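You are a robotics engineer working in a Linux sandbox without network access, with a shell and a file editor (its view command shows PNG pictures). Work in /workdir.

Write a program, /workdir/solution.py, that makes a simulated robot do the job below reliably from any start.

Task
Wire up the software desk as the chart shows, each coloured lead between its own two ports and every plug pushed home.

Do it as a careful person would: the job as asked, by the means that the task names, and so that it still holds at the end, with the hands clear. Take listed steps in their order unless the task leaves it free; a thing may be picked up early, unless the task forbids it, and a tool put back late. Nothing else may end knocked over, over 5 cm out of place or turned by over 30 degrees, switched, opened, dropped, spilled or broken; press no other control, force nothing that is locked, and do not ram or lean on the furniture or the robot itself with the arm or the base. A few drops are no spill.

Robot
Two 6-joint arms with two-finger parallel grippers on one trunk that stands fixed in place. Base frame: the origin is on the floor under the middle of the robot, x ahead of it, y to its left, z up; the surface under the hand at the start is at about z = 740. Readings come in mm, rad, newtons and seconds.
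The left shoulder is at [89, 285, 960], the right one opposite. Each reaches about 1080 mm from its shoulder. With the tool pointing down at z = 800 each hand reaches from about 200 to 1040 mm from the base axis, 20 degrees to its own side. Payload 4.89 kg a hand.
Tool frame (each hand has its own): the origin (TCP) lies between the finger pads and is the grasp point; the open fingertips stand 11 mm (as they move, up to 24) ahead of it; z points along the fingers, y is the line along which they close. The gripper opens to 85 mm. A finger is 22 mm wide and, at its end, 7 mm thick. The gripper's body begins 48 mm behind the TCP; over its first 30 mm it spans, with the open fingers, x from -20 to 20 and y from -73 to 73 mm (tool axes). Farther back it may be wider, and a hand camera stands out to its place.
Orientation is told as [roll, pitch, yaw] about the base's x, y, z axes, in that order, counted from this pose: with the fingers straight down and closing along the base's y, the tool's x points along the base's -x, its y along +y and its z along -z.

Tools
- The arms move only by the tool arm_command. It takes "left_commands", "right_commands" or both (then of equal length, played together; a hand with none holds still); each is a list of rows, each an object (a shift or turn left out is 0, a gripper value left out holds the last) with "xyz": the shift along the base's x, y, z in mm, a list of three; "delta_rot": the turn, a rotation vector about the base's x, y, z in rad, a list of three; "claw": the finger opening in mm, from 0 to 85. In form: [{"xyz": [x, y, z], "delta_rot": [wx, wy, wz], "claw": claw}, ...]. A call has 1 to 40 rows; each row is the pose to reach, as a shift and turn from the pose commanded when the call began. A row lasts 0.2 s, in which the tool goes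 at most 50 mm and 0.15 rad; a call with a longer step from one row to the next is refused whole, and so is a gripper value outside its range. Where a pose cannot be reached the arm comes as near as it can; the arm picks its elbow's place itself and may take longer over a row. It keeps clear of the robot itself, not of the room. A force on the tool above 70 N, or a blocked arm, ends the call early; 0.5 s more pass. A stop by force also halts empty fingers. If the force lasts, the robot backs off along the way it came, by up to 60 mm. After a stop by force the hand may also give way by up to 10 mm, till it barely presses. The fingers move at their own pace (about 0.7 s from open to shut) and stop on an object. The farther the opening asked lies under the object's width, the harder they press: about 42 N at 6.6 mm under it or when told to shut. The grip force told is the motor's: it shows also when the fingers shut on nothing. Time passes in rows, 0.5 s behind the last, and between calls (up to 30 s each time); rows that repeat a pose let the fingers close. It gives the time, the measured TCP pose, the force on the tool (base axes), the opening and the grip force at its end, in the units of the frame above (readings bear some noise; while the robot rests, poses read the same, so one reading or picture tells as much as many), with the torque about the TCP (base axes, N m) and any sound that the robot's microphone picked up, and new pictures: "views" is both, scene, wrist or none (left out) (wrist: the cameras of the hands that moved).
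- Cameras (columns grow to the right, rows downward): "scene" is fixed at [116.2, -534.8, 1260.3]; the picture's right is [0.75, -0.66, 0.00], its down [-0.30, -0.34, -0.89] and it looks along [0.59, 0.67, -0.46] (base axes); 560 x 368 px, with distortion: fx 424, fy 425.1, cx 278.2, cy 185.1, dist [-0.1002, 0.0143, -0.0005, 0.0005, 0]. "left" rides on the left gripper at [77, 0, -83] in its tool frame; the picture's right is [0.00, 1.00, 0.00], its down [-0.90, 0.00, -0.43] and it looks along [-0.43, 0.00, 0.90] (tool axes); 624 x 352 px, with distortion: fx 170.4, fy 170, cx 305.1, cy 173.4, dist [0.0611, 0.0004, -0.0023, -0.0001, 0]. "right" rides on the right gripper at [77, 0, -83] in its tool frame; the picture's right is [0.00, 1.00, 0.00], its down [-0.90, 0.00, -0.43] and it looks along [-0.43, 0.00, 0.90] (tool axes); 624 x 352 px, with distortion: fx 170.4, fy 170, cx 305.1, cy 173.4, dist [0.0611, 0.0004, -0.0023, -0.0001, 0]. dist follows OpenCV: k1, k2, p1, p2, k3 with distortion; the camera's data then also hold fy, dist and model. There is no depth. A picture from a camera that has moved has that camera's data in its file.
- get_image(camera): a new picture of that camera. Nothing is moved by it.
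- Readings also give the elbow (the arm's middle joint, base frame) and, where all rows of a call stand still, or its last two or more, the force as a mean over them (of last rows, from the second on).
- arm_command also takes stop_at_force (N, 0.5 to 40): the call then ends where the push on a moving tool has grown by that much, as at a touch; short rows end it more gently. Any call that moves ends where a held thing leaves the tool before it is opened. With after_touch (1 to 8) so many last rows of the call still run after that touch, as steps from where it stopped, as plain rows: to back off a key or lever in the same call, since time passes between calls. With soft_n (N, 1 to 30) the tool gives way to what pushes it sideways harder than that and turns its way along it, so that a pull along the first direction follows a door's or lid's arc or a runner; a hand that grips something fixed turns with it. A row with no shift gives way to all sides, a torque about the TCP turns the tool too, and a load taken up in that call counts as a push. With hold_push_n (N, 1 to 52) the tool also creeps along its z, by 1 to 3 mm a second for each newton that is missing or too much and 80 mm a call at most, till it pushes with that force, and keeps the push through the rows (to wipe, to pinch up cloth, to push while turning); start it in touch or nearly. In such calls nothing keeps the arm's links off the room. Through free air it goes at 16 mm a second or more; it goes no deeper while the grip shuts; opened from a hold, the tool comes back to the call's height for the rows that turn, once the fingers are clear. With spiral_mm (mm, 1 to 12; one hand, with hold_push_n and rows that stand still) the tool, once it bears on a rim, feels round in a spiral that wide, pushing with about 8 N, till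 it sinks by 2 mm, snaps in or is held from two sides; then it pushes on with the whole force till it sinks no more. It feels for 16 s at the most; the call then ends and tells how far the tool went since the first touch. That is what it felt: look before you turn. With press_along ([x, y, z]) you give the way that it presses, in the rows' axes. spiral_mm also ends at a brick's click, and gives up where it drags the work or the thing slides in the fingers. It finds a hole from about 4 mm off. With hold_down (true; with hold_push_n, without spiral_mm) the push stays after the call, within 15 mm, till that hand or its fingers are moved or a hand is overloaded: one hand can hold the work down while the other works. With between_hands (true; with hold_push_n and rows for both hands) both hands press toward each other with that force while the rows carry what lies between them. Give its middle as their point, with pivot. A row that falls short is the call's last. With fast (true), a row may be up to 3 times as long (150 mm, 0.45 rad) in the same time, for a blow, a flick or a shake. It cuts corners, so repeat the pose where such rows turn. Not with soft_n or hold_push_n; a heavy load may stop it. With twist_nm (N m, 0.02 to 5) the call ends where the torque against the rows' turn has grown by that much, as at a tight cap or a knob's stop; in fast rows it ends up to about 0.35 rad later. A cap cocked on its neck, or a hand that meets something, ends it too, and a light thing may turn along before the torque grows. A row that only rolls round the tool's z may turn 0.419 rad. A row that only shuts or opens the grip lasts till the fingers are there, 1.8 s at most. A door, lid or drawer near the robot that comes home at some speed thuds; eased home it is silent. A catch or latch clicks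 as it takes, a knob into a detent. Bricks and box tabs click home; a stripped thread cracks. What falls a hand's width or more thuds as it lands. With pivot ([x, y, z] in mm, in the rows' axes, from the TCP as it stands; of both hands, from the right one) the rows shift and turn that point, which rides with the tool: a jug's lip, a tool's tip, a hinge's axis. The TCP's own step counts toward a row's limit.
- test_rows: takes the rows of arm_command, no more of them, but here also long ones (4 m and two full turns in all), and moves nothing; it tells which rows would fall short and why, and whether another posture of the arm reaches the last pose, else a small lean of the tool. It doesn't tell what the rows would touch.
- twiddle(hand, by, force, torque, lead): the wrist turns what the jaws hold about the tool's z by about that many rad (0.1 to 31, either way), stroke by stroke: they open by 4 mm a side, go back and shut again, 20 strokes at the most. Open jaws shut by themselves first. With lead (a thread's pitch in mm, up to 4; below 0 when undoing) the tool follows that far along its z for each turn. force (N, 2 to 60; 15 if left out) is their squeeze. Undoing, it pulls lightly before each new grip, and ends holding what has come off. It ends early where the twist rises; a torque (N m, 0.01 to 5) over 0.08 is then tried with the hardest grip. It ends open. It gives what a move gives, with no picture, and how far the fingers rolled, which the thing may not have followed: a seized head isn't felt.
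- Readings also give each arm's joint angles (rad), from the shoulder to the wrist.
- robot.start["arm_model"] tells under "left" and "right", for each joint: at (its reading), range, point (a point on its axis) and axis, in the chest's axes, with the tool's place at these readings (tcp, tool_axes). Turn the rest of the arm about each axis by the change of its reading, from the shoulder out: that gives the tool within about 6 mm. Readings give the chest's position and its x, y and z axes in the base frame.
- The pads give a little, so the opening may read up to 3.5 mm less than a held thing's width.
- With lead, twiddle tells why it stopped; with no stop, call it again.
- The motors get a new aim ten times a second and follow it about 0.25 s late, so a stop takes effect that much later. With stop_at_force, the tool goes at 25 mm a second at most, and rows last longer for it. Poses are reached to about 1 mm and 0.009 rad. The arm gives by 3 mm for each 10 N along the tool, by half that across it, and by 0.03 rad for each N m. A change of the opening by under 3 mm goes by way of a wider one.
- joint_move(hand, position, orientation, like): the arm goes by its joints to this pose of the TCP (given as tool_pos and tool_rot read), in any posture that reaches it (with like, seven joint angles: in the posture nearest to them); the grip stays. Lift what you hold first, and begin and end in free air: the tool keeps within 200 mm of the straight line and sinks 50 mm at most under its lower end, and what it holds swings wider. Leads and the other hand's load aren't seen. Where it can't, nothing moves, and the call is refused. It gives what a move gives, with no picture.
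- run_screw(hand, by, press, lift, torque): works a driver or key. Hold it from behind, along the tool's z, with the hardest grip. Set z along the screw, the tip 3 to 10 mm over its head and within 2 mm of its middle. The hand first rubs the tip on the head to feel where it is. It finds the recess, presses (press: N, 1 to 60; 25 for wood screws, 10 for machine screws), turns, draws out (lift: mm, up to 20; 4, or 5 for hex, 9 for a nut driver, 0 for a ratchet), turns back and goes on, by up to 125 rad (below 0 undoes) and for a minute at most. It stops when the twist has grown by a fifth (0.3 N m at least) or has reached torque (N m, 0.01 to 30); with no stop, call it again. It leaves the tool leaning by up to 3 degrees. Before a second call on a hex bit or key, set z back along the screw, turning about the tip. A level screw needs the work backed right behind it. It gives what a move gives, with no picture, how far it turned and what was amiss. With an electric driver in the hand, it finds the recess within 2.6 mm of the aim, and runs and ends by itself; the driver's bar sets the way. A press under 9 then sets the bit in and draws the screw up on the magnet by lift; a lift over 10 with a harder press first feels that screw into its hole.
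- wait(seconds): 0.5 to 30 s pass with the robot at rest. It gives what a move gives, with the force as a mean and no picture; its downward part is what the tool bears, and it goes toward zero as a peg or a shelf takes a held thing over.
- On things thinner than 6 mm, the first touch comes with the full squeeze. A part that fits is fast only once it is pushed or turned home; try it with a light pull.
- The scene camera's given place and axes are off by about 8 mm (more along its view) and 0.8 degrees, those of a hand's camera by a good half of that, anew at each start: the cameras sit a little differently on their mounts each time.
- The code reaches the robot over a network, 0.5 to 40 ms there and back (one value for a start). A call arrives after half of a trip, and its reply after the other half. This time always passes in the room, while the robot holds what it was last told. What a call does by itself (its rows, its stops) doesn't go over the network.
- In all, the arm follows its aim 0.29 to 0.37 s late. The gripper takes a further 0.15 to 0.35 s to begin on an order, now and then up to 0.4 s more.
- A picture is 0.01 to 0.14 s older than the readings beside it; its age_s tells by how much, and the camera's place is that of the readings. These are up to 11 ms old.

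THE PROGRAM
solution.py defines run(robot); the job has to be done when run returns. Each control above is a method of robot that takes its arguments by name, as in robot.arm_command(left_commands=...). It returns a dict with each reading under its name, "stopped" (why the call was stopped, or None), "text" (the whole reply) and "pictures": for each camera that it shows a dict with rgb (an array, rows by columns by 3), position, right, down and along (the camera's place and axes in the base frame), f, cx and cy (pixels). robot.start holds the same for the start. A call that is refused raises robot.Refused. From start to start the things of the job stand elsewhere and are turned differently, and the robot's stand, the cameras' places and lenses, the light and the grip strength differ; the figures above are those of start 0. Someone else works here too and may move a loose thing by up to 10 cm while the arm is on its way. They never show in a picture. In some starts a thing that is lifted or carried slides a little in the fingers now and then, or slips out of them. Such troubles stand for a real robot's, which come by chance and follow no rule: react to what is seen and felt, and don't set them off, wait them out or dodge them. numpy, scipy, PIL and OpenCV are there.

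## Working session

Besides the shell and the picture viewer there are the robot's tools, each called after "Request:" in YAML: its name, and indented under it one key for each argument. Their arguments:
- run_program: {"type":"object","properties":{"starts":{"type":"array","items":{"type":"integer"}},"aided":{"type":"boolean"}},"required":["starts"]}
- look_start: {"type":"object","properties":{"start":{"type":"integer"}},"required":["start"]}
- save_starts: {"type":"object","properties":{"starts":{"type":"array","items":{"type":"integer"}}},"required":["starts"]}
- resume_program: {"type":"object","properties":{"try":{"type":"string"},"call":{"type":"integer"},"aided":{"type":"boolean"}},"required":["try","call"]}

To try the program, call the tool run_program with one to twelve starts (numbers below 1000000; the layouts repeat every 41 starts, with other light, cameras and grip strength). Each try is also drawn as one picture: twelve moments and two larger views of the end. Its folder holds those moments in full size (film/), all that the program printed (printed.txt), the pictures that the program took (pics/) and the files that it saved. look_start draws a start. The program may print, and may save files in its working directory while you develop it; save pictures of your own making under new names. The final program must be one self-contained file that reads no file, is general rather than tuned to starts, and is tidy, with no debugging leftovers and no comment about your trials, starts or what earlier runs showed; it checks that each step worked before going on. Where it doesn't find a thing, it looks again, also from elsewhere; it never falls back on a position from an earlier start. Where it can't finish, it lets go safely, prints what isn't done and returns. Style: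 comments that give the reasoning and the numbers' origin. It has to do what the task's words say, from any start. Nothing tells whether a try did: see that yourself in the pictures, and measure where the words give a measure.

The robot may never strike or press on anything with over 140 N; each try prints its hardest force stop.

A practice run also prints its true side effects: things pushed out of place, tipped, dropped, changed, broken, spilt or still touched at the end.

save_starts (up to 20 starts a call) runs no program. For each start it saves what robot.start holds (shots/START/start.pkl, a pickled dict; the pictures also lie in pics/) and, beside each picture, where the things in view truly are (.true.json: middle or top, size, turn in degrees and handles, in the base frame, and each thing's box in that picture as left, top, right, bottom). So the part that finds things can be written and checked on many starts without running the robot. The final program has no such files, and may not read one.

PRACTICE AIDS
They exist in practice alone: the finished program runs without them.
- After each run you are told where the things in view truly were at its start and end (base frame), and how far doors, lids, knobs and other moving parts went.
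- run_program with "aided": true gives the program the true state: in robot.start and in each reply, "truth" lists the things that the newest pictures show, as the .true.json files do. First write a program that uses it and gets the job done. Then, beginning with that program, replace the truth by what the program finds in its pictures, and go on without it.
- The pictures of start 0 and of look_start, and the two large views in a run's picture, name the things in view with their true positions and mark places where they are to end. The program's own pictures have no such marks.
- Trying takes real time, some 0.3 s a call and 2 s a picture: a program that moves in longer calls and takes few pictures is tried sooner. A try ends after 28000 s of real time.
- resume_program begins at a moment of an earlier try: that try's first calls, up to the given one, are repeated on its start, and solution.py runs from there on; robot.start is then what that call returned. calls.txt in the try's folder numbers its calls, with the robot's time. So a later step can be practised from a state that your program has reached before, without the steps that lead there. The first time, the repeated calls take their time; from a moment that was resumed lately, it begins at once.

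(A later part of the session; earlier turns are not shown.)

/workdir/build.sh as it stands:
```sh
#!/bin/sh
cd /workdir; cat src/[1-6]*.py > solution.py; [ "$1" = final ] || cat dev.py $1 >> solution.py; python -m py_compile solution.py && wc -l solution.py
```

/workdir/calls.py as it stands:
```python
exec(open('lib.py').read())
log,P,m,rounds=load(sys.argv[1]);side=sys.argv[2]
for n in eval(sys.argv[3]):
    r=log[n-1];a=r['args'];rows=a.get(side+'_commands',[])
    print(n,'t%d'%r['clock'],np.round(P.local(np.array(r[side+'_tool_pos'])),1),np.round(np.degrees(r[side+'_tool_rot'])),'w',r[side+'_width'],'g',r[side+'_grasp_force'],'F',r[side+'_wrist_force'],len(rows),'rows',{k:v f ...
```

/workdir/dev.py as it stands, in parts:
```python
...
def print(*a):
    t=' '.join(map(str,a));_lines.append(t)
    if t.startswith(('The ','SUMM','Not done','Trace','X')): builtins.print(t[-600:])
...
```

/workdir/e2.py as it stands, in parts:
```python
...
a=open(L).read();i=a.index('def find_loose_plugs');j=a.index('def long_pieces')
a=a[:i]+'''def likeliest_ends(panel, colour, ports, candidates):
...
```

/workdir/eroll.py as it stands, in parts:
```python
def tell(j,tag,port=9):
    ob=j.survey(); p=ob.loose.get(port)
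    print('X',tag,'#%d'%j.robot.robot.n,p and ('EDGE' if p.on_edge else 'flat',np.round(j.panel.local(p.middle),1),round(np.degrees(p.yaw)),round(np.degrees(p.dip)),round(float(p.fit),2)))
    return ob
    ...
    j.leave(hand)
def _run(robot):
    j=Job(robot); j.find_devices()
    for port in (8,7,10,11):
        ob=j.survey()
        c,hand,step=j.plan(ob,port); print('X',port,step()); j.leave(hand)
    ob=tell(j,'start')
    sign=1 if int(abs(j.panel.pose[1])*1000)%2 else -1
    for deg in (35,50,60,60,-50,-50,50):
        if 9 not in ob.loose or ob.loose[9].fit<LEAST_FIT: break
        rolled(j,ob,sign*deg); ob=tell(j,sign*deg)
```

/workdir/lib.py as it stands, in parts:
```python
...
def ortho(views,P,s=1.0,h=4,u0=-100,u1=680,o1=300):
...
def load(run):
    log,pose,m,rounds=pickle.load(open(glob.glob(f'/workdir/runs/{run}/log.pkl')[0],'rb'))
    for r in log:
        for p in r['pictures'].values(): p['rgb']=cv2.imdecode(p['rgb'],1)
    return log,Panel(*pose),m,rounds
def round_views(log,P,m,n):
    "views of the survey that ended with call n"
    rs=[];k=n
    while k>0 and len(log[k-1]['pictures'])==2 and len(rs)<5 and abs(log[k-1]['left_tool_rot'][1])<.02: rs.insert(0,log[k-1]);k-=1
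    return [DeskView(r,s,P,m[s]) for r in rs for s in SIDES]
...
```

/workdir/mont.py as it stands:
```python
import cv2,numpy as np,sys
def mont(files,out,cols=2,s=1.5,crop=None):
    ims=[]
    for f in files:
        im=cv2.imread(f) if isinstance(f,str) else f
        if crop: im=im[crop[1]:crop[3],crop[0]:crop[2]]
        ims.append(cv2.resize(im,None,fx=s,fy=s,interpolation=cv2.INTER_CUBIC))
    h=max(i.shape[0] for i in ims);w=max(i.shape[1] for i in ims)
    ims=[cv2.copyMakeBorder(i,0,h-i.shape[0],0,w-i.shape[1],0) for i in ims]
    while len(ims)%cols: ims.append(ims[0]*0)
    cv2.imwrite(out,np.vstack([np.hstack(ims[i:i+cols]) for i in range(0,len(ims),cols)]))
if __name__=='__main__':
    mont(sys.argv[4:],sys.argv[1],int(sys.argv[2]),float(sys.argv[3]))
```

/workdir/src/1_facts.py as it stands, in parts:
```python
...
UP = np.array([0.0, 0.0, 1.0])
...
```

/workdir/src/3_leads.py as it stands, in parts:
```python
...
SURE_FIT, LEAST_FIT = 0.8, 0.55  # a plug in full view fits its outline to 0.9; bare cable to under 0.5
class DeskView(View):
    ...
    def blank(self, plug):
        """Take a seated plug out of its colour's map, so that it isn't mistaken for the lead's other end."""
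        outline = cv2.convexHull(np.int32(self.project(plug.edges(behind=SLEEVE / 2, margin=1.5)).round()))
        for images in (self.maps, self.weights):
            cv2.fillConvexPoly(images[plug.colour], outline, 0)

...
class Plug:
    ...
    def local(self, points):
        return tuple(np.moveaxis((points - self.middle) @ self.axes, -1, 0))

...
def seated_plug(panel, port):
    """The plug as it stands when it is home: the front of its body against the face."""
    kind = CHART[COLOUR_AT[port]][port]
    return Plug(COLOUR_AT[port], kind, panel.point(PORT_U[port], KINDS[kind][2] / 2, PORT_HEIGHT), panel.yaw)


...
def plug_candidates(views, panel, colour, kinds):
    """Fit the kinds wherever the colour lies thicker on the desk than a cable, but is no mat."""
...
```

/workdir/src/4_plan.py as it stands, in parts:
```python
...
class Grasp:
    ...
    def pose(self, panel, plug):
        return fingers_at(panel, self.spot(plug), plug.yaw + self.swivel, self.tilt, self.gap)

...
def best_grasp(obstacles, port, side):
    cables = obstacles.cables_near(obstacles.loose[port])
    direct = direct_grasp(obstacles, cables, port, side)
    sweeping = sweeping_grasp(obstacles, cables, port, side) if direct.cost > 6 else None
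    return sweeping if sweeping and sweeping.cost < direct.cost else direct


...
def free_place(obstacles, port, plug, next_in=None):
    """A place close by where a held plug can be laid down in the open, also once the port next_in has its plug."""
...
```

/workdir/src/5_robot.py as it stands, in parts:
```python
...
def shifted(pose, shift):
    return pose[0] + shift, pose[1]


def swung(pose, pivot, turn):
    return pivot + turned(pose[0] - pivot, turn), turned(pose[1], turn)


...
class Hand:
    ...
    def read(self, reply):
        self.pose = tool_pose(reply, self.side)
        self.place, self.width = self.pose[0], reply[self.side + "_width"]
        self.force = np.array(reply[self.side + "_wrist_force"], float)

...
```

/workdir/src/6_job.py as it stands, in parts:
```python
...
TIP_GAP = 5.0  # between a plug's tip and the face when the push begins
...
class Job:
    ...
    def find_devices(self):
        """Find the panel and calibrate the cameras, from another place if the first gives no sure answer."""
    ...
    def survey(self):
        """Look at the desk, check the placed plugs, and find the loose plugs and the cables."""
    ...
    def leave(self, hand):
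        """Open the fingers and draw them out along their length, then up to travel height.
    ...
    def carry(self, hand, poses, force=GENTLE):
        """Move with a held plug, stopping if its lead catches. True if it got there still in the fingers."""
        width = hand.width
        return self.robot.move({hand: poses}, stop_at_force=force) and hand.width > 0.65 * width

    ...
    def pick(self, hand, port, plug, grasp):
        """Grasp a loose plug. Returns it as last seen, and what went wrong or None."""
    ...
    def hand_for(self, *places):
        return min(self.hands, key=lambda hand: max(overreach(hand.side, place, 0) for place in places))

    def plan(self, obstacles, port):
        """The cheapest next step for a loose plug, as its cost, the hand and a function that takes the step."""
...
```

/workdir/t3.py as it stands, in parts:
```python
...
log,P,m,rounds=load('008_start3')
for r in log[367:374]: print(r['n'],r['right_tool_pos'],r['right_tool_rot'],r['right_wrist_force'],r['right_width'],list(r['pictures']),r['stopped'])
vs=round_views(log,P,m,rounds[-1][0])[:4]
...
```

Request:
run_program:
  starts: [74,115,71,72]
  aided: true

```text
start 74: the program ran to its end; ended at 257 s after 79 calls; force stops 1, the hardest at 125 N; side effects: none; picture: runs/030_start74/film.png
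truly, at the start (base frame, mm): red patch lead middle [681.0, 238.0, 743.0]; red banana plug middle [804.0, 233.0, 745.0], turned -98.0 degrees; red banana plug middle [798.0, 189.0, 745.0], turned -98.0 degrees; black patch lead middle [654.0, 430.0, 743.0]; black banana plug middle [777.0, 396.0, 745.0], turned -121.0 degrees; black banana plug middle [755.0, 359.0, 745.0], turned -121.0 degrees; blue patch lead middle [658.0, 114.0, 743.0]; blue network plug middle [779.0, 92.0, 745.0], turned -111.0 degrees; blue network plug middle [764.0, 51.0, 745.0], turned -111.0 degrees; green patch lead middle [611.0, 199.0, 742.0]; green audio plug middle [735.0, 194.0, 744.0], turned -103.0 degrees; green audio plug middle [726.0, 151.0, 744.0], turned -103.0 degrees; yellow patch lead middle [678.0, -120.0, 742.0]; yellow barrel plug middle [801.0, -106.0, 745.0], turned -102.0 degrees; yellow usb plug middle [792.0, -149.0, 744.0], turned -102.0 degrees; white patch lead middle [596.0, -27.0, 742.0]
truly, at the end (base frame, mm): red patch lead middle [681.0, 238.0, 743.0]; red banana plug middle [804.0, 233.0, 745.0], turned -98.0 degrees; red banana plug middle [798.0, 189.0, 745.0], turned -98.0 degrees; black patch lead middle [654.0, 430.0, 743.0]; black banana plug middle [777.0, 396.0, 745.0], turned -121.0 degrees; black banana plug middle [755.0, 359.0, 745.0], turned -121.0 degrees; blue patch lead middle [658.0, 114.0, 743.0]; blue network plug middle [779.0, 92.0, 745.0], turned -111.0 degrees; blue network plug middle [764.0, 51.0, 745.0], turned -111.0 degrees; green patch lead middle [611.0, 199.0, 742.0]; green audio plug middle [735.0, 194.0, 744.0], turned -103.0 degrees; green audio plug middle [726.0, 151.0, 744.0], turned -103.0 degrees; yellow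 patch lead middle [691.0, -123.0, 742.0]; yellow barrel plug middle [816.0, -106.0, 745.0], turned -101.0 degrees; yellow usb plug middle [804.0, -149.0, 744.0], turned -100.0 degrees; white patch lead middle [690.0, -153.0, 750.0]
X 11 None
X start #23 ('flat', array([431.8, 115.8,   3.2]), 17, 0, 0.88)
X pick None 12.0 False
X down #32 None [-0.6  0.2 14.8]
X -85 #44 ('flat', array([438.1,  95.3,   3.2]), 51, 0, 0.85)
X pick None 12.0 False
X down #53 stopped in row 4 (right hand): the arm was blocked (forearm on something outside); the commanded pose is now the measured one [ 1.4  0.8 46.6]
X -85 #61 ('flat', array([436.3,  67. ,   3.2]), 41, 0, 0.92)
X pick None 12.0 False
X down #71 stopped in row 3 (right hand): the arm was blocked; the commanded pose is now the measured one [ 4.3  3.3 41.3]
X -95 #79 ('flat', array([432.2,  59.4,   3.2]), 39, 0, 0.92)
SUMMARY seated 1 tries {} tows 0 pops 0 clock 257 real 403 cpu 91

start 115: the program ran to its end; ended at 171 s after 46 calls; force stops 0; side effects: none; picture: runs/030_start115/film.png
truly, at the start (base frame, mm): red patch lead middle [681.0, 238.0, 743.0]; red banana plug middle [804.0, 233.0, 745.0], turned -98.0 degrees; red banana plug middle [798.0, 189.0, 745.0], turned -98.0 degrees; black patch lead middle [654.0, 430.0, 743.0]; black banana plug middle [777.0, 396.0, 745.0], turned -121.0 degrees; black banana plug middle [755.0, 359.0, 745.0], turned -121.0 degrees; blue patch lead middle [658.0, 114.0, 743.0]; blue network plug middle [779.0, 92.0, 745.0], turned -111.0 degrees; blue network plug middle [764.0, 51.0, 745.0], turned -111.0 degrees; green patch lead middle [611.0, 199.0, 742.0]; green audio plug middle [735.0, 194.0, 744.0], turned -103.0 degrees; green audio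 plug middle [726.0, 151.0, 744.0], turned -103.0 degrees; yellow patch lead middle [678.0, -120.0, 742.0]; yellow barrel plug middle [801.0, -106.0, 745.0], turned -102.0 degrees; yellow usb plug middle [792.0, -149.0, 744.0], turned -102.0 degrees; white patch lead middle [596.0, -27.0, 742.0]
truly, at the end (base frame, mm): red patch lead middle [681.0, 238.0, 743.0]; red banana plug middle [804.0, 233.0, 745.0], turned -98.0 degrees; red banana plug middle [798.0, 189.0, 745.0], turned -98.0 degrees; black patch lead middle [654.0, 430.0, 743.0]; black banana plug middle [777.0, 396.0, 745.0], turned -121.0 degrees; black banana plug middle [755.0, 359.0, 745.0], turned -121.0 degrees; blue patch lead middle [658.0, 114.0, 743.0]; blue network plug middle [779.0, 92.0, 745.0], turned -111.0 degrees; blue network plug middle [764.0, 51.0, 745.0], turned -111.0 degrees; green patch lead middle [611.0, 199.0, 742.0]; green audio plug middle [735.0, 194.0, 744.0], turned -103.0 degrees; green audio plug middle [726.0, 151.0, 744.0], turned -103.0 degrees; yellow patch lead middle [688.0, -134.0, 742.0]; yellow barrel plug middle [808.0, -108.0, 745.0], turned -92.0 degrees; yellow usb plug middle [805.0, -148.0, 744.0], turned -99.0 degrees; white patch lead middle [682.0, -143.0, 759.0]
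X 11 None
X start #28 ('flat', array([432. , 117.6,   3.2]), 16, 0, 0.88)
X pick None 12.0 False
X down #36 None [-0.1  0.2 -1. ]
X 85 #46 None
SUMMARY seated 1 tries {} tows 0 pops 0 clock 171 real 329 cpu 79

start 71: the program ran to its end; ended at 251 s after 77 calls; force stops 0; side effects: none; picture: runs/030_start71/film.png
truly, at the start (base frame, mm): red patch lead middle [601.0, 110.0, 744.0]; red banana plug middle [712.0, 155.0, 745.0], turned -118.0 degrees; red banana plug middle [692.0, 116.0, 745.0], turned -118.0 degrees; black patch lead middle [498.0, 103.0, 742.0]; black banana plug middle [614.0, 150.0, 745.0], turned -78.0 degrees; black banana plug middle [624.0, 107.0, 745.0], turned -78.0 degrees; blue patch lead middle [514.0, -53.0, 743.0]; blue network plug middle [638.0, -49.0, 745.0], turned -98.0 degrees; blue network plug middle [631.0, -92.0, 745.0], turned -98.0 degrees; green patch lead middle [560.0, 39.0, 742.0]; green audio plug middle [683.0, 55.0, 744.0], turned -93.0 degrees; green audio plug middle [681.0, 11.0, 744.0], turned -93.0 degrees; yellow patch lead middle [633.0, -328.0, 742.0]; yellow barrel plug middle [750.0, -293.0, 745.0], turned -84.0 degrees; yellow usb plug middle [755.0, -336.0, 744.0], turned -84.0 degrees; white patch lead middle [603.0, -195.0, 742.0]
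truly, at the end (base frame, mm): red patch lead middle [601.0, 110.0, 744.0]; red banana plug middle [712.0, 155.0, 745.0], turned -118.0 degrees; red banana plug middle [692.0, 116.0, 745.0], turned -118.0 degrees; black patch lead middle [498.0, 103.0, 742.0]; black banana plug middle [614.0, 150.0, 745.0], turned -78.0 degrees; black banana plug middle [624.0, 107.0, 745.0], turned -78.0 degrees; blue patch lead middle [514.0, -53.0, 743.0]; blue network plug middle [638.0, -49.0, 745.0], turned -98.0 degrees; blue network plug middle [631.0, -92.0, 745.0], turned -98.0 degrees; green patch lead middle [560.0, 39.0, 742.0]; green audio plug middle [683.0, 55.0, 744.0], turned -93.0 degrees; green audio plug middle [681.0, 11.0, 744.0], turned -93.0 degrees; yellow patch lead middle [633.0, -328.0, 742.0]; yellow barrel plug middle [750.0, -293.0, 745.0], turned -84.0 degrees; yellow usb plug middle [755.0, -336.0, 744.0], turned -84.0 degrees; white patch lead middle [646.0, -278.0, 750.0]
X 11 None
X start #26 ('flat', array([390.5,  66.3,   3.2]), 37, 0, 0.91)
X pick None 11.9 False
X down #34 stopped in row 3 (right hand): the arm was blocked (forearm on something outside); the commanded pose is now the measured one [ 2.4 -0.4 28.2]
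X -85 #42 ('flat', array([394.6,  55.2,   3.2]), 46, 0, 0.92)
X pick None 12.0 False
X down #53 stopped in row 4 (right hand): the arm was blocked (forearm on something outside); the commanded pose is now the measured one [ 1.  -0.1 29.1]
X -85 #61 ('flat', array([367.4,  74.1,   3.2]), 57, 0, 0.91)
X pick None 11.9 False
X down #69 stopped in row 3 (right hand): the arm was blocked (forearm on something outside); the commanded pose is now the measured one [-1.5  0.7 33.1]
X -95 #77 ('flat', array([404.1,  44.3,   3.2]), 35, 0, 0.92)
SUMMARY seated 1 tries {} tows 0 pops 0 clock 250 real 405 cpu 83

start 72: the program ran to its end; ended at 256 s after 78 calls; force stops 0; side effects: none; picture: runs/030_start72/film.png
truly, at the start (base frame, mm): red patch lead middle [650.0, 128.0, 743.0]; red banana plug middle [771.0, 97.0, 745.0], turned -111.0 degrees; red banana plug middle [754.0, 57.0, 745.0], turned -115.0 degrees; black patch lead middle [619.0, 154.0, 745.0]; black banana plug middle [725.0, 223.0, 745.0], turned -67.0 degrees; black banana plug middle [740.0, 182.0, 745.0], turned -64.0 degrees; blue patch lead middle [657.0, -71.0, 743.0]; blue network plug middle [780.0, -56.0, 745.0], turned -93.0 degrees; blue network plug middle [777.0, -100.0, 745.0], turned -93.0 degrees; green patch lead middle [739.0, 75.0, 743.0]; green audio plug middle [860.0, 50.0, 744.0], turned -110.0 degrees; green audio plug middle [844.0, 9.0, 744.0], turned -111.0 degrees; yellow patch lead middle [731.0, -357.0, 742.0]; yellow barrel plug middle [838.0, -302.0, 745.0], turned -69.0 degrees; yellow usb plug middle [853.0, -343.0, 744.0], turned -69.0 degrees; white patch lead middle [728.0, -237.0, 742.0]
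truly, at the end (base frame, mm): red patch lead middle [650.0, 128.0, 743.0]; red banana plug middle [771.0, 97.0, 745.0], turned -111.0 degrees; red banana plug middle [754.0, 57.0, 745.0], turned -115.0 degrees; black patch lead middle [619.0, 154.0, 745.0]; black banana plug middle [725.0, 223.0, 745.0], turned -67.0 degrees; black banana plug middle [740.0, 182.0, 745.0], turned -64.0 degrees; blue patch lead middle [657.0, -71.0, 743.0]; blue network plug middle [780.0, -56.0, 745.0], turned -93.0 degrees; blue network plug middle [777.0, -100.0, 745.0], turned -93.0 degrees; green patch lead middle [739.0, 75.0, 743.0]; green audio plug middle [860.0, 50.0, 744.0], turned -110.0 degrees; green audio plug middle [844.0, 9.0, 744.0], turned -111.0 degrees; yellow patch lead middle [731.0, -357.0, 742.0]; yellow barrel plug middle [838.0, -302.0, 745.0], turned -69.0 degrees; yellow usb plug middle [853.0, -343.0, 744.0], turned -69.0 degrees; white patch lead middle [740.0, -305.0, 750.0]
X 11 None
X start #26 ('flat', array([432.6,  40.2,   5.4]), 21, 0, 0.91)
X pick None 12.1 False
X down #35 stopped in row 3 (right hand): the arm was blocked (forearm on something outside); the commanded pose is now the measured one [ 4.5  0.8 41. ]
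X -85 #43 ('flat', array([468.8,  32.8,   3.2]), 18, 0, 0.91)
X pick None 12.0 False
X down #51 stopped in row 3 (right hand): the arm was blocked (forearm on something outside); the commanded pose is now the measured one [ 3.   0.1 34.9]
X -85 #59 ('flat', array([464. ,  75.9,   5.3]), 41, 0, 0.91)
X pick None 12.1 False
X down #70 stopped in row 2 (right hand): the arm was blocked (forearm on something outside); the commanded pose is now the measured one [ 0.6  0.5 37.2]
X -95 #78 ('flat', array([440.7,  55.2,   5.3]), 34, 0, 0.91)
SUMMARY seated 1 tries {} tows 0 pops 0 clock 255 real 388 cpu 77
```

```bash
cd /workdir && cat > rv.py <<'EOF'
exec(open('lib.py').read())
run=sys.argv[1]
log,P,m,rounds=load(run)
tiles=[]
for r in log:
    if list(r['pictures'])==['right'] and r['n']>=int(sys.argv[2]):
        im=r['pictures']['right']['rgb'][130:300,220:390,::-1]; im=cv2.resize(im,(255,255),interpolation=cv2.INTER_CUBIC)
        cv2.putText(im,'%d r%d'%(r['n'],np.degrees(r['right_tool_rot'][0])),(3,15),0,.5,(0,0,255),1); tiles.append(im)
tiles=tiles[:24]
tiles+=[tiles[0]*0]*(-len(tiles)%6)
o=[]
for rd in rounds[-6:]:
    im,px=ortho(round_views(log,P,m,rd[0]),P,255/300,4,330,630,290); o.append(im[:255,:255])
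o+=[o[0]*0]*(6-len(o))
cv2.imwrite(sys.argv[3],np.vstack([np.hstack(tiles[i:i+6]) for i in range(0,len(tiles),6)]+[np.hstack(o)]))
EOF
python rv.py 029_start197 74 v/a.png; python rv.py 030_start115 28 v/b.png; python calls.py 029_start115 right "range(152,158)"; python calls.py 030_start74 right "range(50,55)";  python calls.py 030_start74 right "range(69,73)"
```

```text
152 t532 [868.8 309.1 339.5] [ 0.  0. -0.] w 23.9 g 0.1 F [-0.3, -0.1, -0.4] 0 rows {} []  []
153 t535 [868.8 309.1 339.5] [ 0.  0. -0.] w 23.9 g 0.0 F [0.3, 0.9, -0.3] 0 rows {'stop_at_force': 5.0} []  []
154 t538 [868.7 309.2 339.6] [ 0.  0. -0.] w 23.9 g 0.1 F [-0.4, 0.6, -0.4] 0 rows {'stop_at_force': 10.0} []  []
155 t540 [868.8 309.1 339.6] [ 0.  0. -0.] w 23.9 g 0.1 F [-0.7, 0.4, -0.4] 0 rows {'stop_at_force': 5.0, 'views': 'wrist'} []  []
156 t542 [868.8 309.1 339.5] [ 0.  0. -0.] w 23.9 g 0.1 F [-1.1, 0.8, 0.0] 0 rows {} []  []
157 t543 [868.8 309.1 339.6] [ 0.  0. -0.] w 23.9 g 0.0 F [0.2, -0.1, 0.0] 0 rows {'views': 'wrist'} []  []
50 t173 [443.3 100.6  26.2] [  0. -10.  50.] w 12.0 g 32.1 F [-0.1, 0.2, 1.5] 3 rows {} [0.0]  []
51 t176 [451.1 106.7  78.6] [  0. -10.  50.] w 12.0 g 31.9 F [-0.1, 0.0, 0.3] 3 rows {'stop_at_force': 5.0} []  []
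52 t181 [428.2 117.8 102.2] [-75.  -3.  61.] w 12.0 g 32.0 F [0.2, 0.4, 0.1] 15 rows {'stop_at_force': 10.0} [] stopped in row 15 (right hand): the arm was blocke []
53 t183 [428.2 116.6 115.2] [-77.  -4.  61.] w 12.0 g 31.9 F [-0.6, -0.4, 0.2] 10 rows {'stop_at_force': 5.0, 'views': 'wrist'} [] stopped in row 4 (right hand): the arm was blocked []
54 t185 [428.2 116.4 115.3] [-78.  -4.  61.] w 38.1 g 0.0 F [-0.2, -0.3, 0.0] 3 rows {} [38.0]  ['heard: thud']
69 t232 [444.6  76.5  74.8] [ -0. -10.  40.] w 12.0 g 31.8 F [0.5, -0.2, -0.9] 3 rows {'stop_at_force': 5.0} []  []
70 t238 [407.2 103.4 124.2] [-81.  -2.  50.] w 12.0 g 31.8 F [0.3, -0.3, -0.1] 17 rows {'stop_at_force': 10.0} [] stopped in row 16 (right hand): the arm was blocke []
71 t239 [407.3 103.3 122.9] [-83.  -2.  51.] w 12.0 g 31.4 F [0.1, 0.4, 0.2] 12 rows {'stop_at_force': 5.0, 'views': 'wrist'} [] stopped in row 3 (right hand): the arm was blocked []
72 t241 [407.4 103.3 123. ] [-83.  -2.  51.] w 38.1 g 0.1 F [-0.3, 0.3, 0.0] 3 rows {} [38.0]  ['heard: thud']
```

View /workdir/v/a.png

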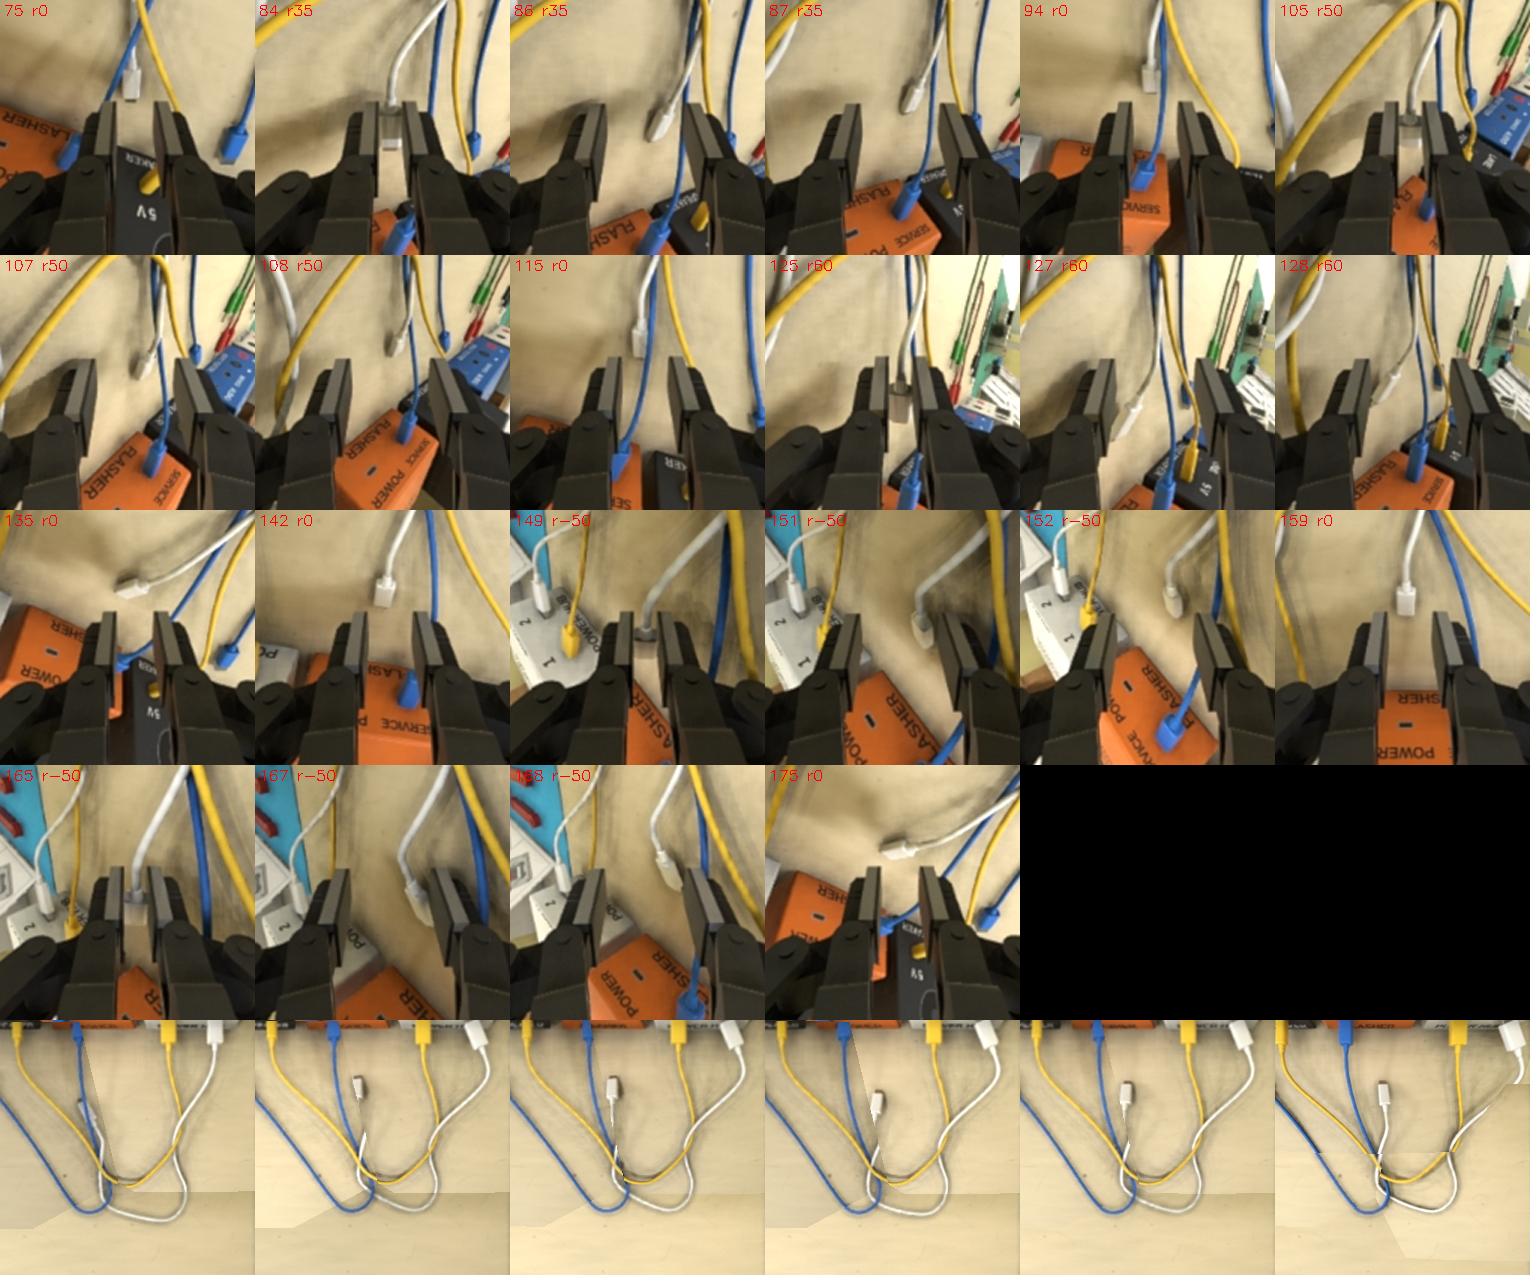

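View /workdir/v/b.png

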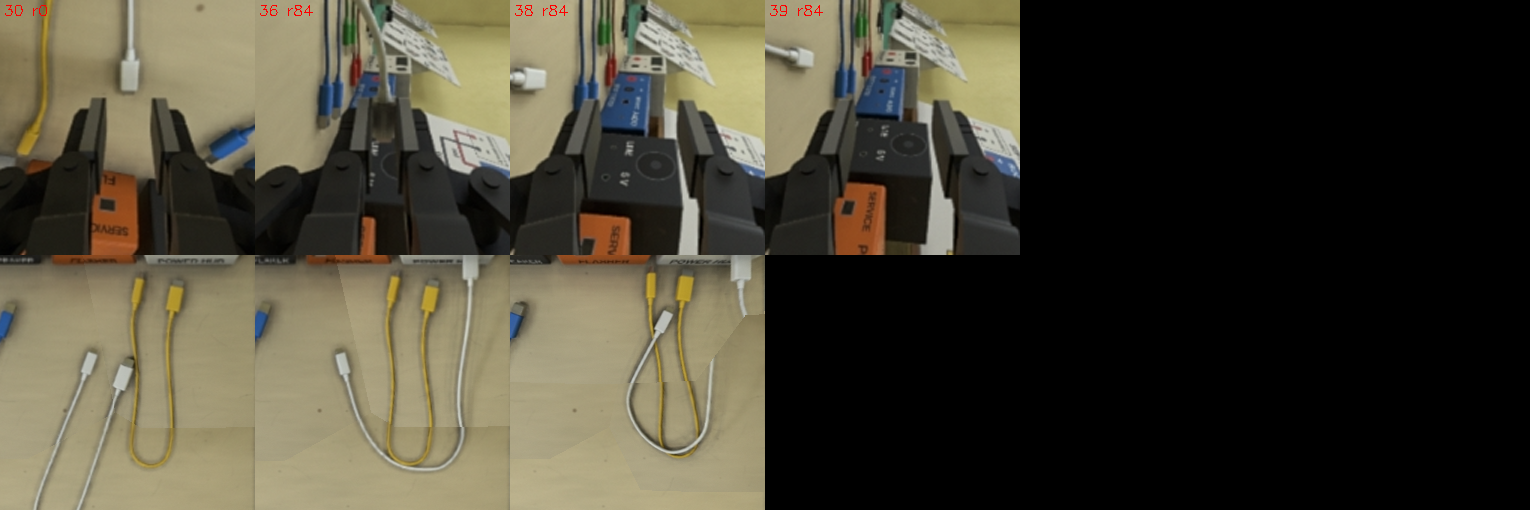

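```bash
cd /workdir && cat > t1.py <<'EOF'
exec(open('lib.py').read())
log,P,m,rounds=load('030_start115')
print(rounds[-1][:2],list(rounds[-1][2]))
vs=round_views(log,P,m,rounds[-1][0])
for v in vs: v.blank(seated_plug(P,11))
for p in plug_candidates(vs,P,'white',['usb-c']): print(p.on_edge,np.round(P.local(p.middle)),round(np.degrees(p.yaw)),round(np.degrees(p.dip)),round(p.fit,2))
t=[v.rgb[:200,150:470,::-1] for v in vs if v.side=='right'];t+=[t[0]*0]*(-len(t)%3)
cv2.imwrite('v/a.png',cv2.resize(np.vstack([np.hstack(t[i:i+3]) for i in range(0,len(t),3)]),None,fx=1.6,fy=1.6,interpolation=cv2.INTER_CUBIC))
EOF
python t1.py
```

```text
(46, {11}) [0, 2, 1, 3, 4, 8, 5, 6, 7, 10]
False [494.  22.   5.] 26 -17 0.06
False [499. 208.   6.] 53 -16 0.05
False [539. 149.   1.] -24 1 -0.15
True [539. 151.   4.] -22 0 -0.12
False [-76. 155.   6.] 97 12 -0.26
False [-73. 229.   3.] 172 -2 0.13
False [-75.  16.   4.] -14 -2 0.11
False [-76. 125.   4.] 87 8 -0.08
```

View /workdir/v/a.png

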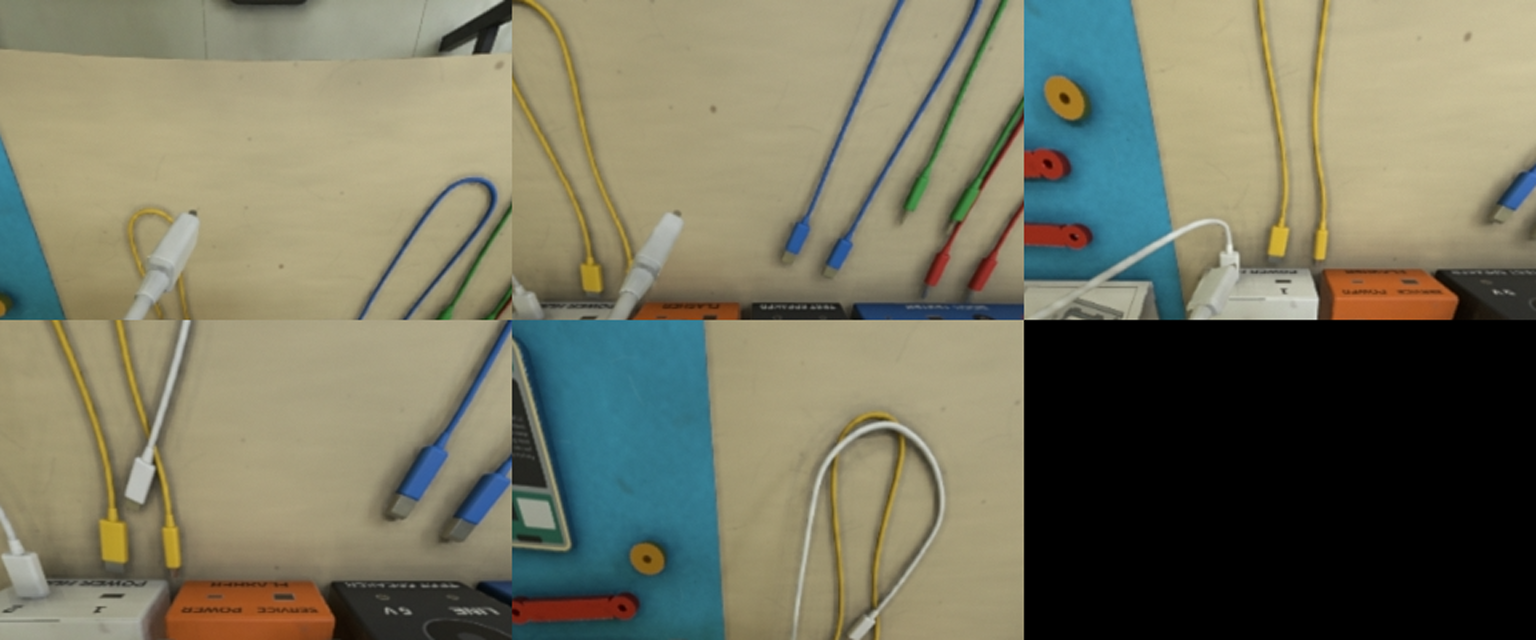

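```bash
cd /workdir && python - <<'EOF'
s=open('eroll.py').read()
s=s[:s.index('def _run')]+'''
def abuse(j,ob,kind,port=9):
    hand=j.hand_for(ob.loose[port].middle)
    grasp=best_grasp(ob,port,hand.side)
    plug,trouble=j.pick(hand,port,ob.loose[port],grasp)
    if trouble: print('X pick',trouble)
    else:
        held=hand.pose
        place=free_place(ob,port,plug)
        goal=shifted(held,place.middle-plug.middle)
        j.carry(hand,[shifted(held,30*UP),shifted(goal,30*UP)])
        side=np.cross(UP,plug.ahead)
        if kind=='up':   # nose up, pushed back onto its cable
            p=swung(shifted(goal,35*UP),place.middle+35*UP,-np.radians(40-np.degrees(grasp.tilt))*side)
            j.carry(hand,[p,shifted(p,-40*plug.ahead-10*UP)],8)
            j.carry(hand,[shifted(goal,20*UP-30*plug.ahead),shifted(goal,3*UP-30*plug.ahead)],8)
        elif kind=='over':
            j.carry(hand,[shifted(goal,70*UP),shifted(goal,60*UP-90*plug.ahead),shifted(goal,25*UP-90*plug.ahead),shifted(goal,25*UP-30*plug.ahead),shifted(goal,3*UP-30*plug.ahead)],8)
        else:
            j.carry(hand,[shifted(goal,150*UP),shifted(goal,150*UP-40*plug.ahead),shifted(goal,3*UP-40*plug.ahead)],8)
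    j.leave(hand)
def _run(robot):
    j=Job(robot); j.find_devices()
    for port in (11,):
        ob=j.survey()
        c,hand,step=j.plan(ob,port); print('X',port,step()); j.leave(hand)
    ob=tell(j,'start')
    kinds=['up','over','high']; k=int(abs(j.panel.pose[1])*1000)%3
    for kind in (kinds[k:]+kinds[:k])*2:
        if 9 not in ob.loose or ob.loose[9].fit<LEAST_FIT or ob.loose[9].on_edge: break
        abuse(j,ob,kind); ob=tell(j,kind)
'''
open('eroll3.py','w').write(s)
EOF
./build.sh eroll3.py
```

```text
1780 solution.py
```

Request:
run_program:
  starts: [74,115,71,72]
  aided: true

```text
start 74: the program ran to its end; ended at 404 s after 104 calls; force stops 0; side effects: none; picture: runs/031_start74/film.png
truly, at the start (base frame, mm): red patch lead middle [681.0, 238.0, 743.0]; red banana plug middle [804.0, 233.0, 745.0], turned -98.0 degrees; red banana plug middle [798.0, 189.0, 745.0], turned -98.0 degrees; black patch lead middle [654.0, 430.0, 743.0]; black banana plug middle [777.0, 396.0, 745.0], turned -121.0 degrees; black banana plug middle [755.0, 359.0, 745.0], turned -121.0 degrees; blue patch lead middle [658.0, 114.0, 743.0]; blue network plug middle [779.0, 92.0, 745.0], turned -111.0 degrees; blue network plug middle [764.0, 51.0, 745.0], turned -111.0 degrees; green patch lead middle [611.0, 199.0, 742.0]; green audio plug middle [735.0, 194.0, 744.0], turned -103.0 degrees; green audio plug middle [726.0, 151.0, 744.0], turned -103.0 degrees; yellow patch lead middle [678.0, -120.0, 742.0]; yellow barrel plug middle [801.0, -106.0, 745.0], turned -102.0 degrees; yellow usb plug middle [792.0, -149.0, 744.0], turned -102.0 degrees; white patch lead middle [596.0, -27.0, 742.0]
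truly, at the end (base frame, mm): red patch lead middle [681.0, 238.0, 743.0]; red banana plug middle [804.0, 233.0, 745.0], turned -98.0 degrees; red banana plug middle [798.0, 189.0, 745.0], turned -98.0 degrees; black patch lead middle [654.0, 430.0, 743.0]; black banana plug middle [777.0, 396.0, 745.0], turned -121.0 degrees; black banana plug middle [755.0, 359.0, 745.0], turned -121.0 degrees; blue patch lead middle [658.0, 114.0, 743.0]; blue network plug middle [779.0, 92.0, 745.0], turned -111.0 degrees; blue network plug middle [764.0, 51.0, 745.0], turned -111.0 degrees; green patch lead middle [611.0, 199.0, 742.0]; green audio plug middle [735.0, 194.0, 744.0], turned -103.0 degrees; green audio plug middle [726.0, 151.0, 744.0], turned -103.0 degrees; yellow patch lead middle [689.0, -128.0, 742.0]; yellow barrel plug middle [811.0, -107.0, 745.0], turned -97.0 degrees; yellow usb plug middle [806.0, -149.0, 744.0], turned -97.0 degrees; white patch lead middle [664.0, -216.0, 751.0]
X 11 None
X start #26 ('flat', array([432.6, 115.6,   3.2]), 15, 0, 0.88)
X up #39 ('flat', array([438.6, 141.5,   3.2]), 50, 0, 0.91)
X over #51 ('flat', array([455. , 157.5,   3.2]), 42, 0, 0.91)
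X high #64 ('flat', array([449.7, 176.3,   3.2]), 45, 0, 0.89)
X up #78 ('flat', array([466.8, 199.7,   3.2]), 57, 0, 0.82)
X over #91 ('flat', array([474.6, 190.7,   6.5]), 69, -4, 0.83)
X high #104 ('flat', array([473.4, 202.7,   3.8]), 80, 3, 0.81)
SUMMARY seated 1 tries {} tows 0 pops 0 clock 403 real 634 cpu 119

start 115: the program ran to its end; ended at 410 s after 105 calls; force stops 0; side effects: none; picture: runs/031_start115/film.png
truly, at the start (base frame, mm): red patch lead middle [681.0, 238.0, 743.0]; red banana plug middle [804.0, 233.0, 745.0], turned -98.0 degrees; red banana plug middle [798.0, 189.0, 745.0], turned -98.0 degrees; black patch lead middle [654.0, 430.0, 743.0]; black banana plug middle [777.0, 396.0, 745.0], turned -121.0 degrees; black banana plug middle [755.0, 359.0, 745.0], turned -121.0 degrees; blue patch lead middle [658.0, 114.0, 743.0]; blue network plug middle [779.0, 92.0, 745.0], turned -111.0 degrees; blue network plug middle [764.0, 51.0, 745.0], turned -111.0 degrees; green patch lead middle [611.0, 199.0, 742.0]; green audio plug middle [735.0, 194.0, 744.0], turned -103.0 degrees; green audio plug middle [726.0, 151.0, 744.0], turned -103.0 degrees; yellow patch lead middle [678.0, -120.0, 742.0]; yellow barrel plug middle [801.0, -106.0, 745.0], turned -102.0 degrees; yellow usb plug middle [792.0, -149.0, 744.0], turned -102.0 degrees; white patch lead middle [596.0, -27.0, 742.0]
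truly, at the end (base frame, mm): red patch lead middle [681.0, 238.0, 743.0]; red banana plug middle [804.0, 233.0, 745.0], turned -98.0 degrees; red banana plug middle [798.0, 189.0, 745.0], turned -98.0 degrees; black patch lead middle [654.0, 430.0, 743.0]; black banana plug middle [777.0, 396.0, 745.0], turned -121.0 degrees; black banana plug middle [755.0, 359.0, 745.0], turned -121.0 degrees; blue patch lead middle [658.0, 114.0, 743.0]; blue network plug middle [779.0, 92.0, 745.0], turned -111.0 degrees; blue network plug middle [764.0, 51.0, 745.0], turned -111.0 degrees; green patch lead middle [611.0, 199.0, 742.0]; green audio plug middle [735.0, 194.0, 744.0], turned -103.0 degrees; green audio plug middle [726.0, 151.0, 744.0], turned -103.0 degrees; yellow patch lead middle [685.0, -134.0, 742.0]; yellow barrel plug middle [810.0, -106.0, 745.0], turned -93.0 degrees; yellow usb plug middle [797.0, -149.0, 744.0], turned -99.0 degrees; white patch lead middle [647.0, -186.0, 750.0]
X 11 None
X start #27 ('flat', array([433. , 119.3,   3.2]), 19, 0, 0.89)
X up #40 ('flat', array([440.5, 143.7,   3.2]), 48, 0, 0.92)
X over #52 ('flat', array([455.3, 159.3,   3.2]), 41, 0, 0.91)
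X high #65 ('flat', array([456.4, 182.6,   4.6]), 37, 6, 0.88)
X up #78 ('flat', array([439.5, 193.8,   4.8]), 59, -7, 0.8)
X over #93 ('flat', array([447. , 203.4,   3.2]), 60, 0, 0.83)
X high #105 ('flat', array([442.6, 208.4,   3.2]), 60, 0, 0.82)
SUMMARY seated 1 tries {} tows 0 pops 0 clock 410 real 635 cpu 122

start 71: the program ran to its end; ended at 388 s after 99 calls; force stops 0; side effects: none; picture: runs/031_start71/film.png
truly, at the start (base frame, mm): red patch lead middle [601.0, 110.0, 744.0]; red banana plug middle [712.0, 155.0, 745.0], turned -118.0 degrees; red banana plug middle [692.0, 116.0, 745.0], turned -118.0 degrees; black patch lead middle [498.0, 103.0, 742.0]; black banana plug middle [614.0, 150.0, 745.0], turned -78.0 degrees; black banana plug middle [624.0, 107.0, 745.0], turned -78.0 degrees; blue patch lead middle [514.0, -53.0, 743.0]; blue network plug middle [638.0, -49.0, 745.0], turned -98.0 degrees; blue network plug middle [631.0, -92.0, 745.0], turned -98.0 degrees; green patch lead middle [560.0, 39.0, 742.0]; green audio plug middle [683.0, 55.0, 744.0], turned -93.0 degrees; green audio plug middle [681.0, 11.0, 744.0], turned -93.0 degrees; yellow patch lead middle [633.0, -328.0, 742.0]; yellow barrel plug middle [750.0, -293.0, 745.0], turned -84.0 degrees; yellow usb plug middle [755.0, -336.0, 744.0], turned -84.0 degrees; white patch lead middle [603.0, -195.0, 742.0]
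truly, at the end (base frame, mm): red patch lead middle [601.0, 110.0, 744.0]; red banana plug middle [712.0, 155.0, 745.0], turned -118.0 degrees; red banana plug middle [692.0, 116.0, 745.0], turned -118.0 degrees; black patch lead middle [498.0, 103.0, 742.0]; black banana plug middle [614.0, 150.0, 745.0], turned -78.0 degrees; black banana plug middle [624.0, 107.0, 745.0], turned -78.0 degrees; blue patch lead middle [514.0, -53.0, 743.0]; blue network plug middle [638.0, -49.0, 745.0], turned -98.0 degrees; blue network plug middle [631.0, -92.0, 745.0], turned -98.0 degrees; green patch lead middle [560.0, 39.0, 742.0]; green audio plug middle [683.0, 55.0, 744.0], turned -93.0 degrees; green audio plug middle [681.0, 11.0, 744.0], turned -93.0 degrees; yellow patch lead middle [634.0, -340.0, 742.0]; yellow barrel plug middle [747.0, -293.0, 745.0], turned -78.0 degrees; yellow usb plug middle [755.0, -336.0, 744.0], turned -82.0 degrees; white patch lead middle [623.0, -388.0, 752.0]
X 11 None
X start #25 ('flat', array([390.7,  66.1,   3.2]), 37, 0, 0.91)
X over #37 ('flat', array([393.9, 111.4,   3.2]), 56, 0, 0.84)
X high #49 ('flat', array([424. , 134.9,   3.2]), 60, 0, 0.9)
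X up #62 ('flat', array([448.8, 150.8,   3.2]), 65, 0, 0.91)
X over #74 ('flat', array([474.3, 163.8,   3.5]), 71, -1, 0.88)
X high #86 ('flat', array([509.6, 178.4,   5.8]), 69, 0, 0.87)
X up #99 ('flat', array([510.6, 192.9,   5.8]), 72, 0, 0.8)
SUMMARY seated 1 tries {} tows 0 pops 0 clock 387 real 601 cpu 112

start 72: the program ran to its end; ended at 396 s after 104 calls; force stops 0; side effects: none; picture: runs/031_start72/film.png
truly, at the start (base frame, mm): red patch lead middle [650.0, 128.0, 743.0]; red banana plug middle [771.0, 97.0, 745.0], turned -111.0 degrees; red banana plug middle [754.0, 57.0, 745.0], turned -115.0 degrees; black patch lead middle [619.0, 154.0, 745.0]; black banana plug middle [725.0, 223.0, 745.0], turned -67.0 degrees; black banana plug middle [740.0, 182.0, 745.0], turned -64.0 degrees; blue patch lead middle [657.0, -71.0, 743.0]; blue network plug middle [780.0, -56.0, 745.0], turned -93.0 degrees; blue network plug middle [777.0, -100.0, 745.0], turned -93.0 degrees; green patch lead middle [739.0, 75.0, 743.0]; green audio plug middle [860.0, 50.0, 744.0], turned -110.0 degrees; green audio plug middle [844.0, 9.0, 744.0], turned -111.0 degrees; yellow patch lead middle [731.0, -357.0, 742.0]; yellow barrel plug middle [838.0, -302.0, 745.0], turned -69.0 degrees; yellow usb plug middle [853.0, -343.0, 744.0], turned -69.0 degrees; white patch lead middle [728.0, -237.0, 742.0]
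truly, at the end (base frame, mm): red patch lead middle [650.0, 128.0, 743.0]; red banana plug middle [771.0, 97.0, 745.0], turned -111.0 degrees; red banana plug middle [754.0, 57.0, 745.0], turned -115.0 degrees; black patch lead middle [619.0, 154.0, 745.0]; black banana plug middle [725.0, 223.0, 745.0], turned -67.0 degrees; black banana plug middle [740.0, 182.0, 745.0], turned -64.0 degrees; blue patch lead middle [657.0, -71.0, 743.0]; blue network plug middle [780.0, -56.0, 745.0], turned -93.0 degrees; blue network plug middle [777.0, -100.0, 745.0], turned -93.0 degrees; green patch lead middle [739.0, 75.0, 743.0]; green audio plug middle [860.0, 50.0, 744.0], turned -110.0 degrees; green audio plug middle [844.0, 9.0, 744.0], turned -111.0 degrees; yellow patch lead middle [731.0, -357.0, 742.0]; yellow barrel plug middle [838.0, -302.0, 745.0], turned -69.0 degrees; yellow usb plug middle [853.0, -343.0, 744.0], turned -69.0 degrees; white patch lead middle [719.0, -393.0, 752.0]
X 11 None
X start #26 ('flat', array([432.7,  40.2,   5.4]), 21, 0, 0.91)
X high #40 ('flat', array([440.5, 124.3,   3.2]), 55, 0, 0.88)
X up #53 ('flat', array([464.8, 140.5,   3.2]), 59, 0, 0.89)
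X over #65 ('flat', array([487.7, 158.4,   5.6]), 65, 0, 0.9)
X high #77 ('flat', array([506.3, 174.7,   5.8]), 67, 0, 0.88)
X up #90 ('flat', array([512.1, 190.9,   4.4]), 70, -6, 0.85)
X over #104 ('flat', array([525.5, 206.5,   3.8]), 73, -3, 0.84)
SUMMARY seated 1 tries {} tows 0 pops 0 clock 395 real 607 cpu 104
```

```bash
cd /workdir && python - <<'EOF'
s=open('eroll.py').read()
s=s[:s.index('def _run')]+'''
def _run(robot):
    j=Job(robot); j.find_devices()
    for port in (8,7,10,4,11):
        ob=j.survey()
        c,hand,step=j.plan(ob,port); r=step(); j.leave(hand)
        if r: print('X',port,r)
    ob=tell(j,'start')
    ins=Job.insert
    def miss(s,hand,plug,port,ready):
        tip = s.panel.port(port) - TIP_GAP * s.panel.inward
        start = swung(ready, tip, np.radians(8) * s.panel.along)
        s.carry(hand,[start,shifted(start,4*s.panel.inward),start])
        return False
    Job.insert=miss
    for k in range(4):
        if 9 not in ob.loose or ob.loose[9].on_edge and ob.loose[9].fit>.74: break
        c,hand,step=j.plan(ob,9); r=step(); j.leave(hand); ob=tell(j,(step.func.__name__,r))
    Job.insert=ins
'''
open('eroll4.py','w').write(s)
EOF
./build.sh eroll4.py
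```

```text
1768 solution.py
```

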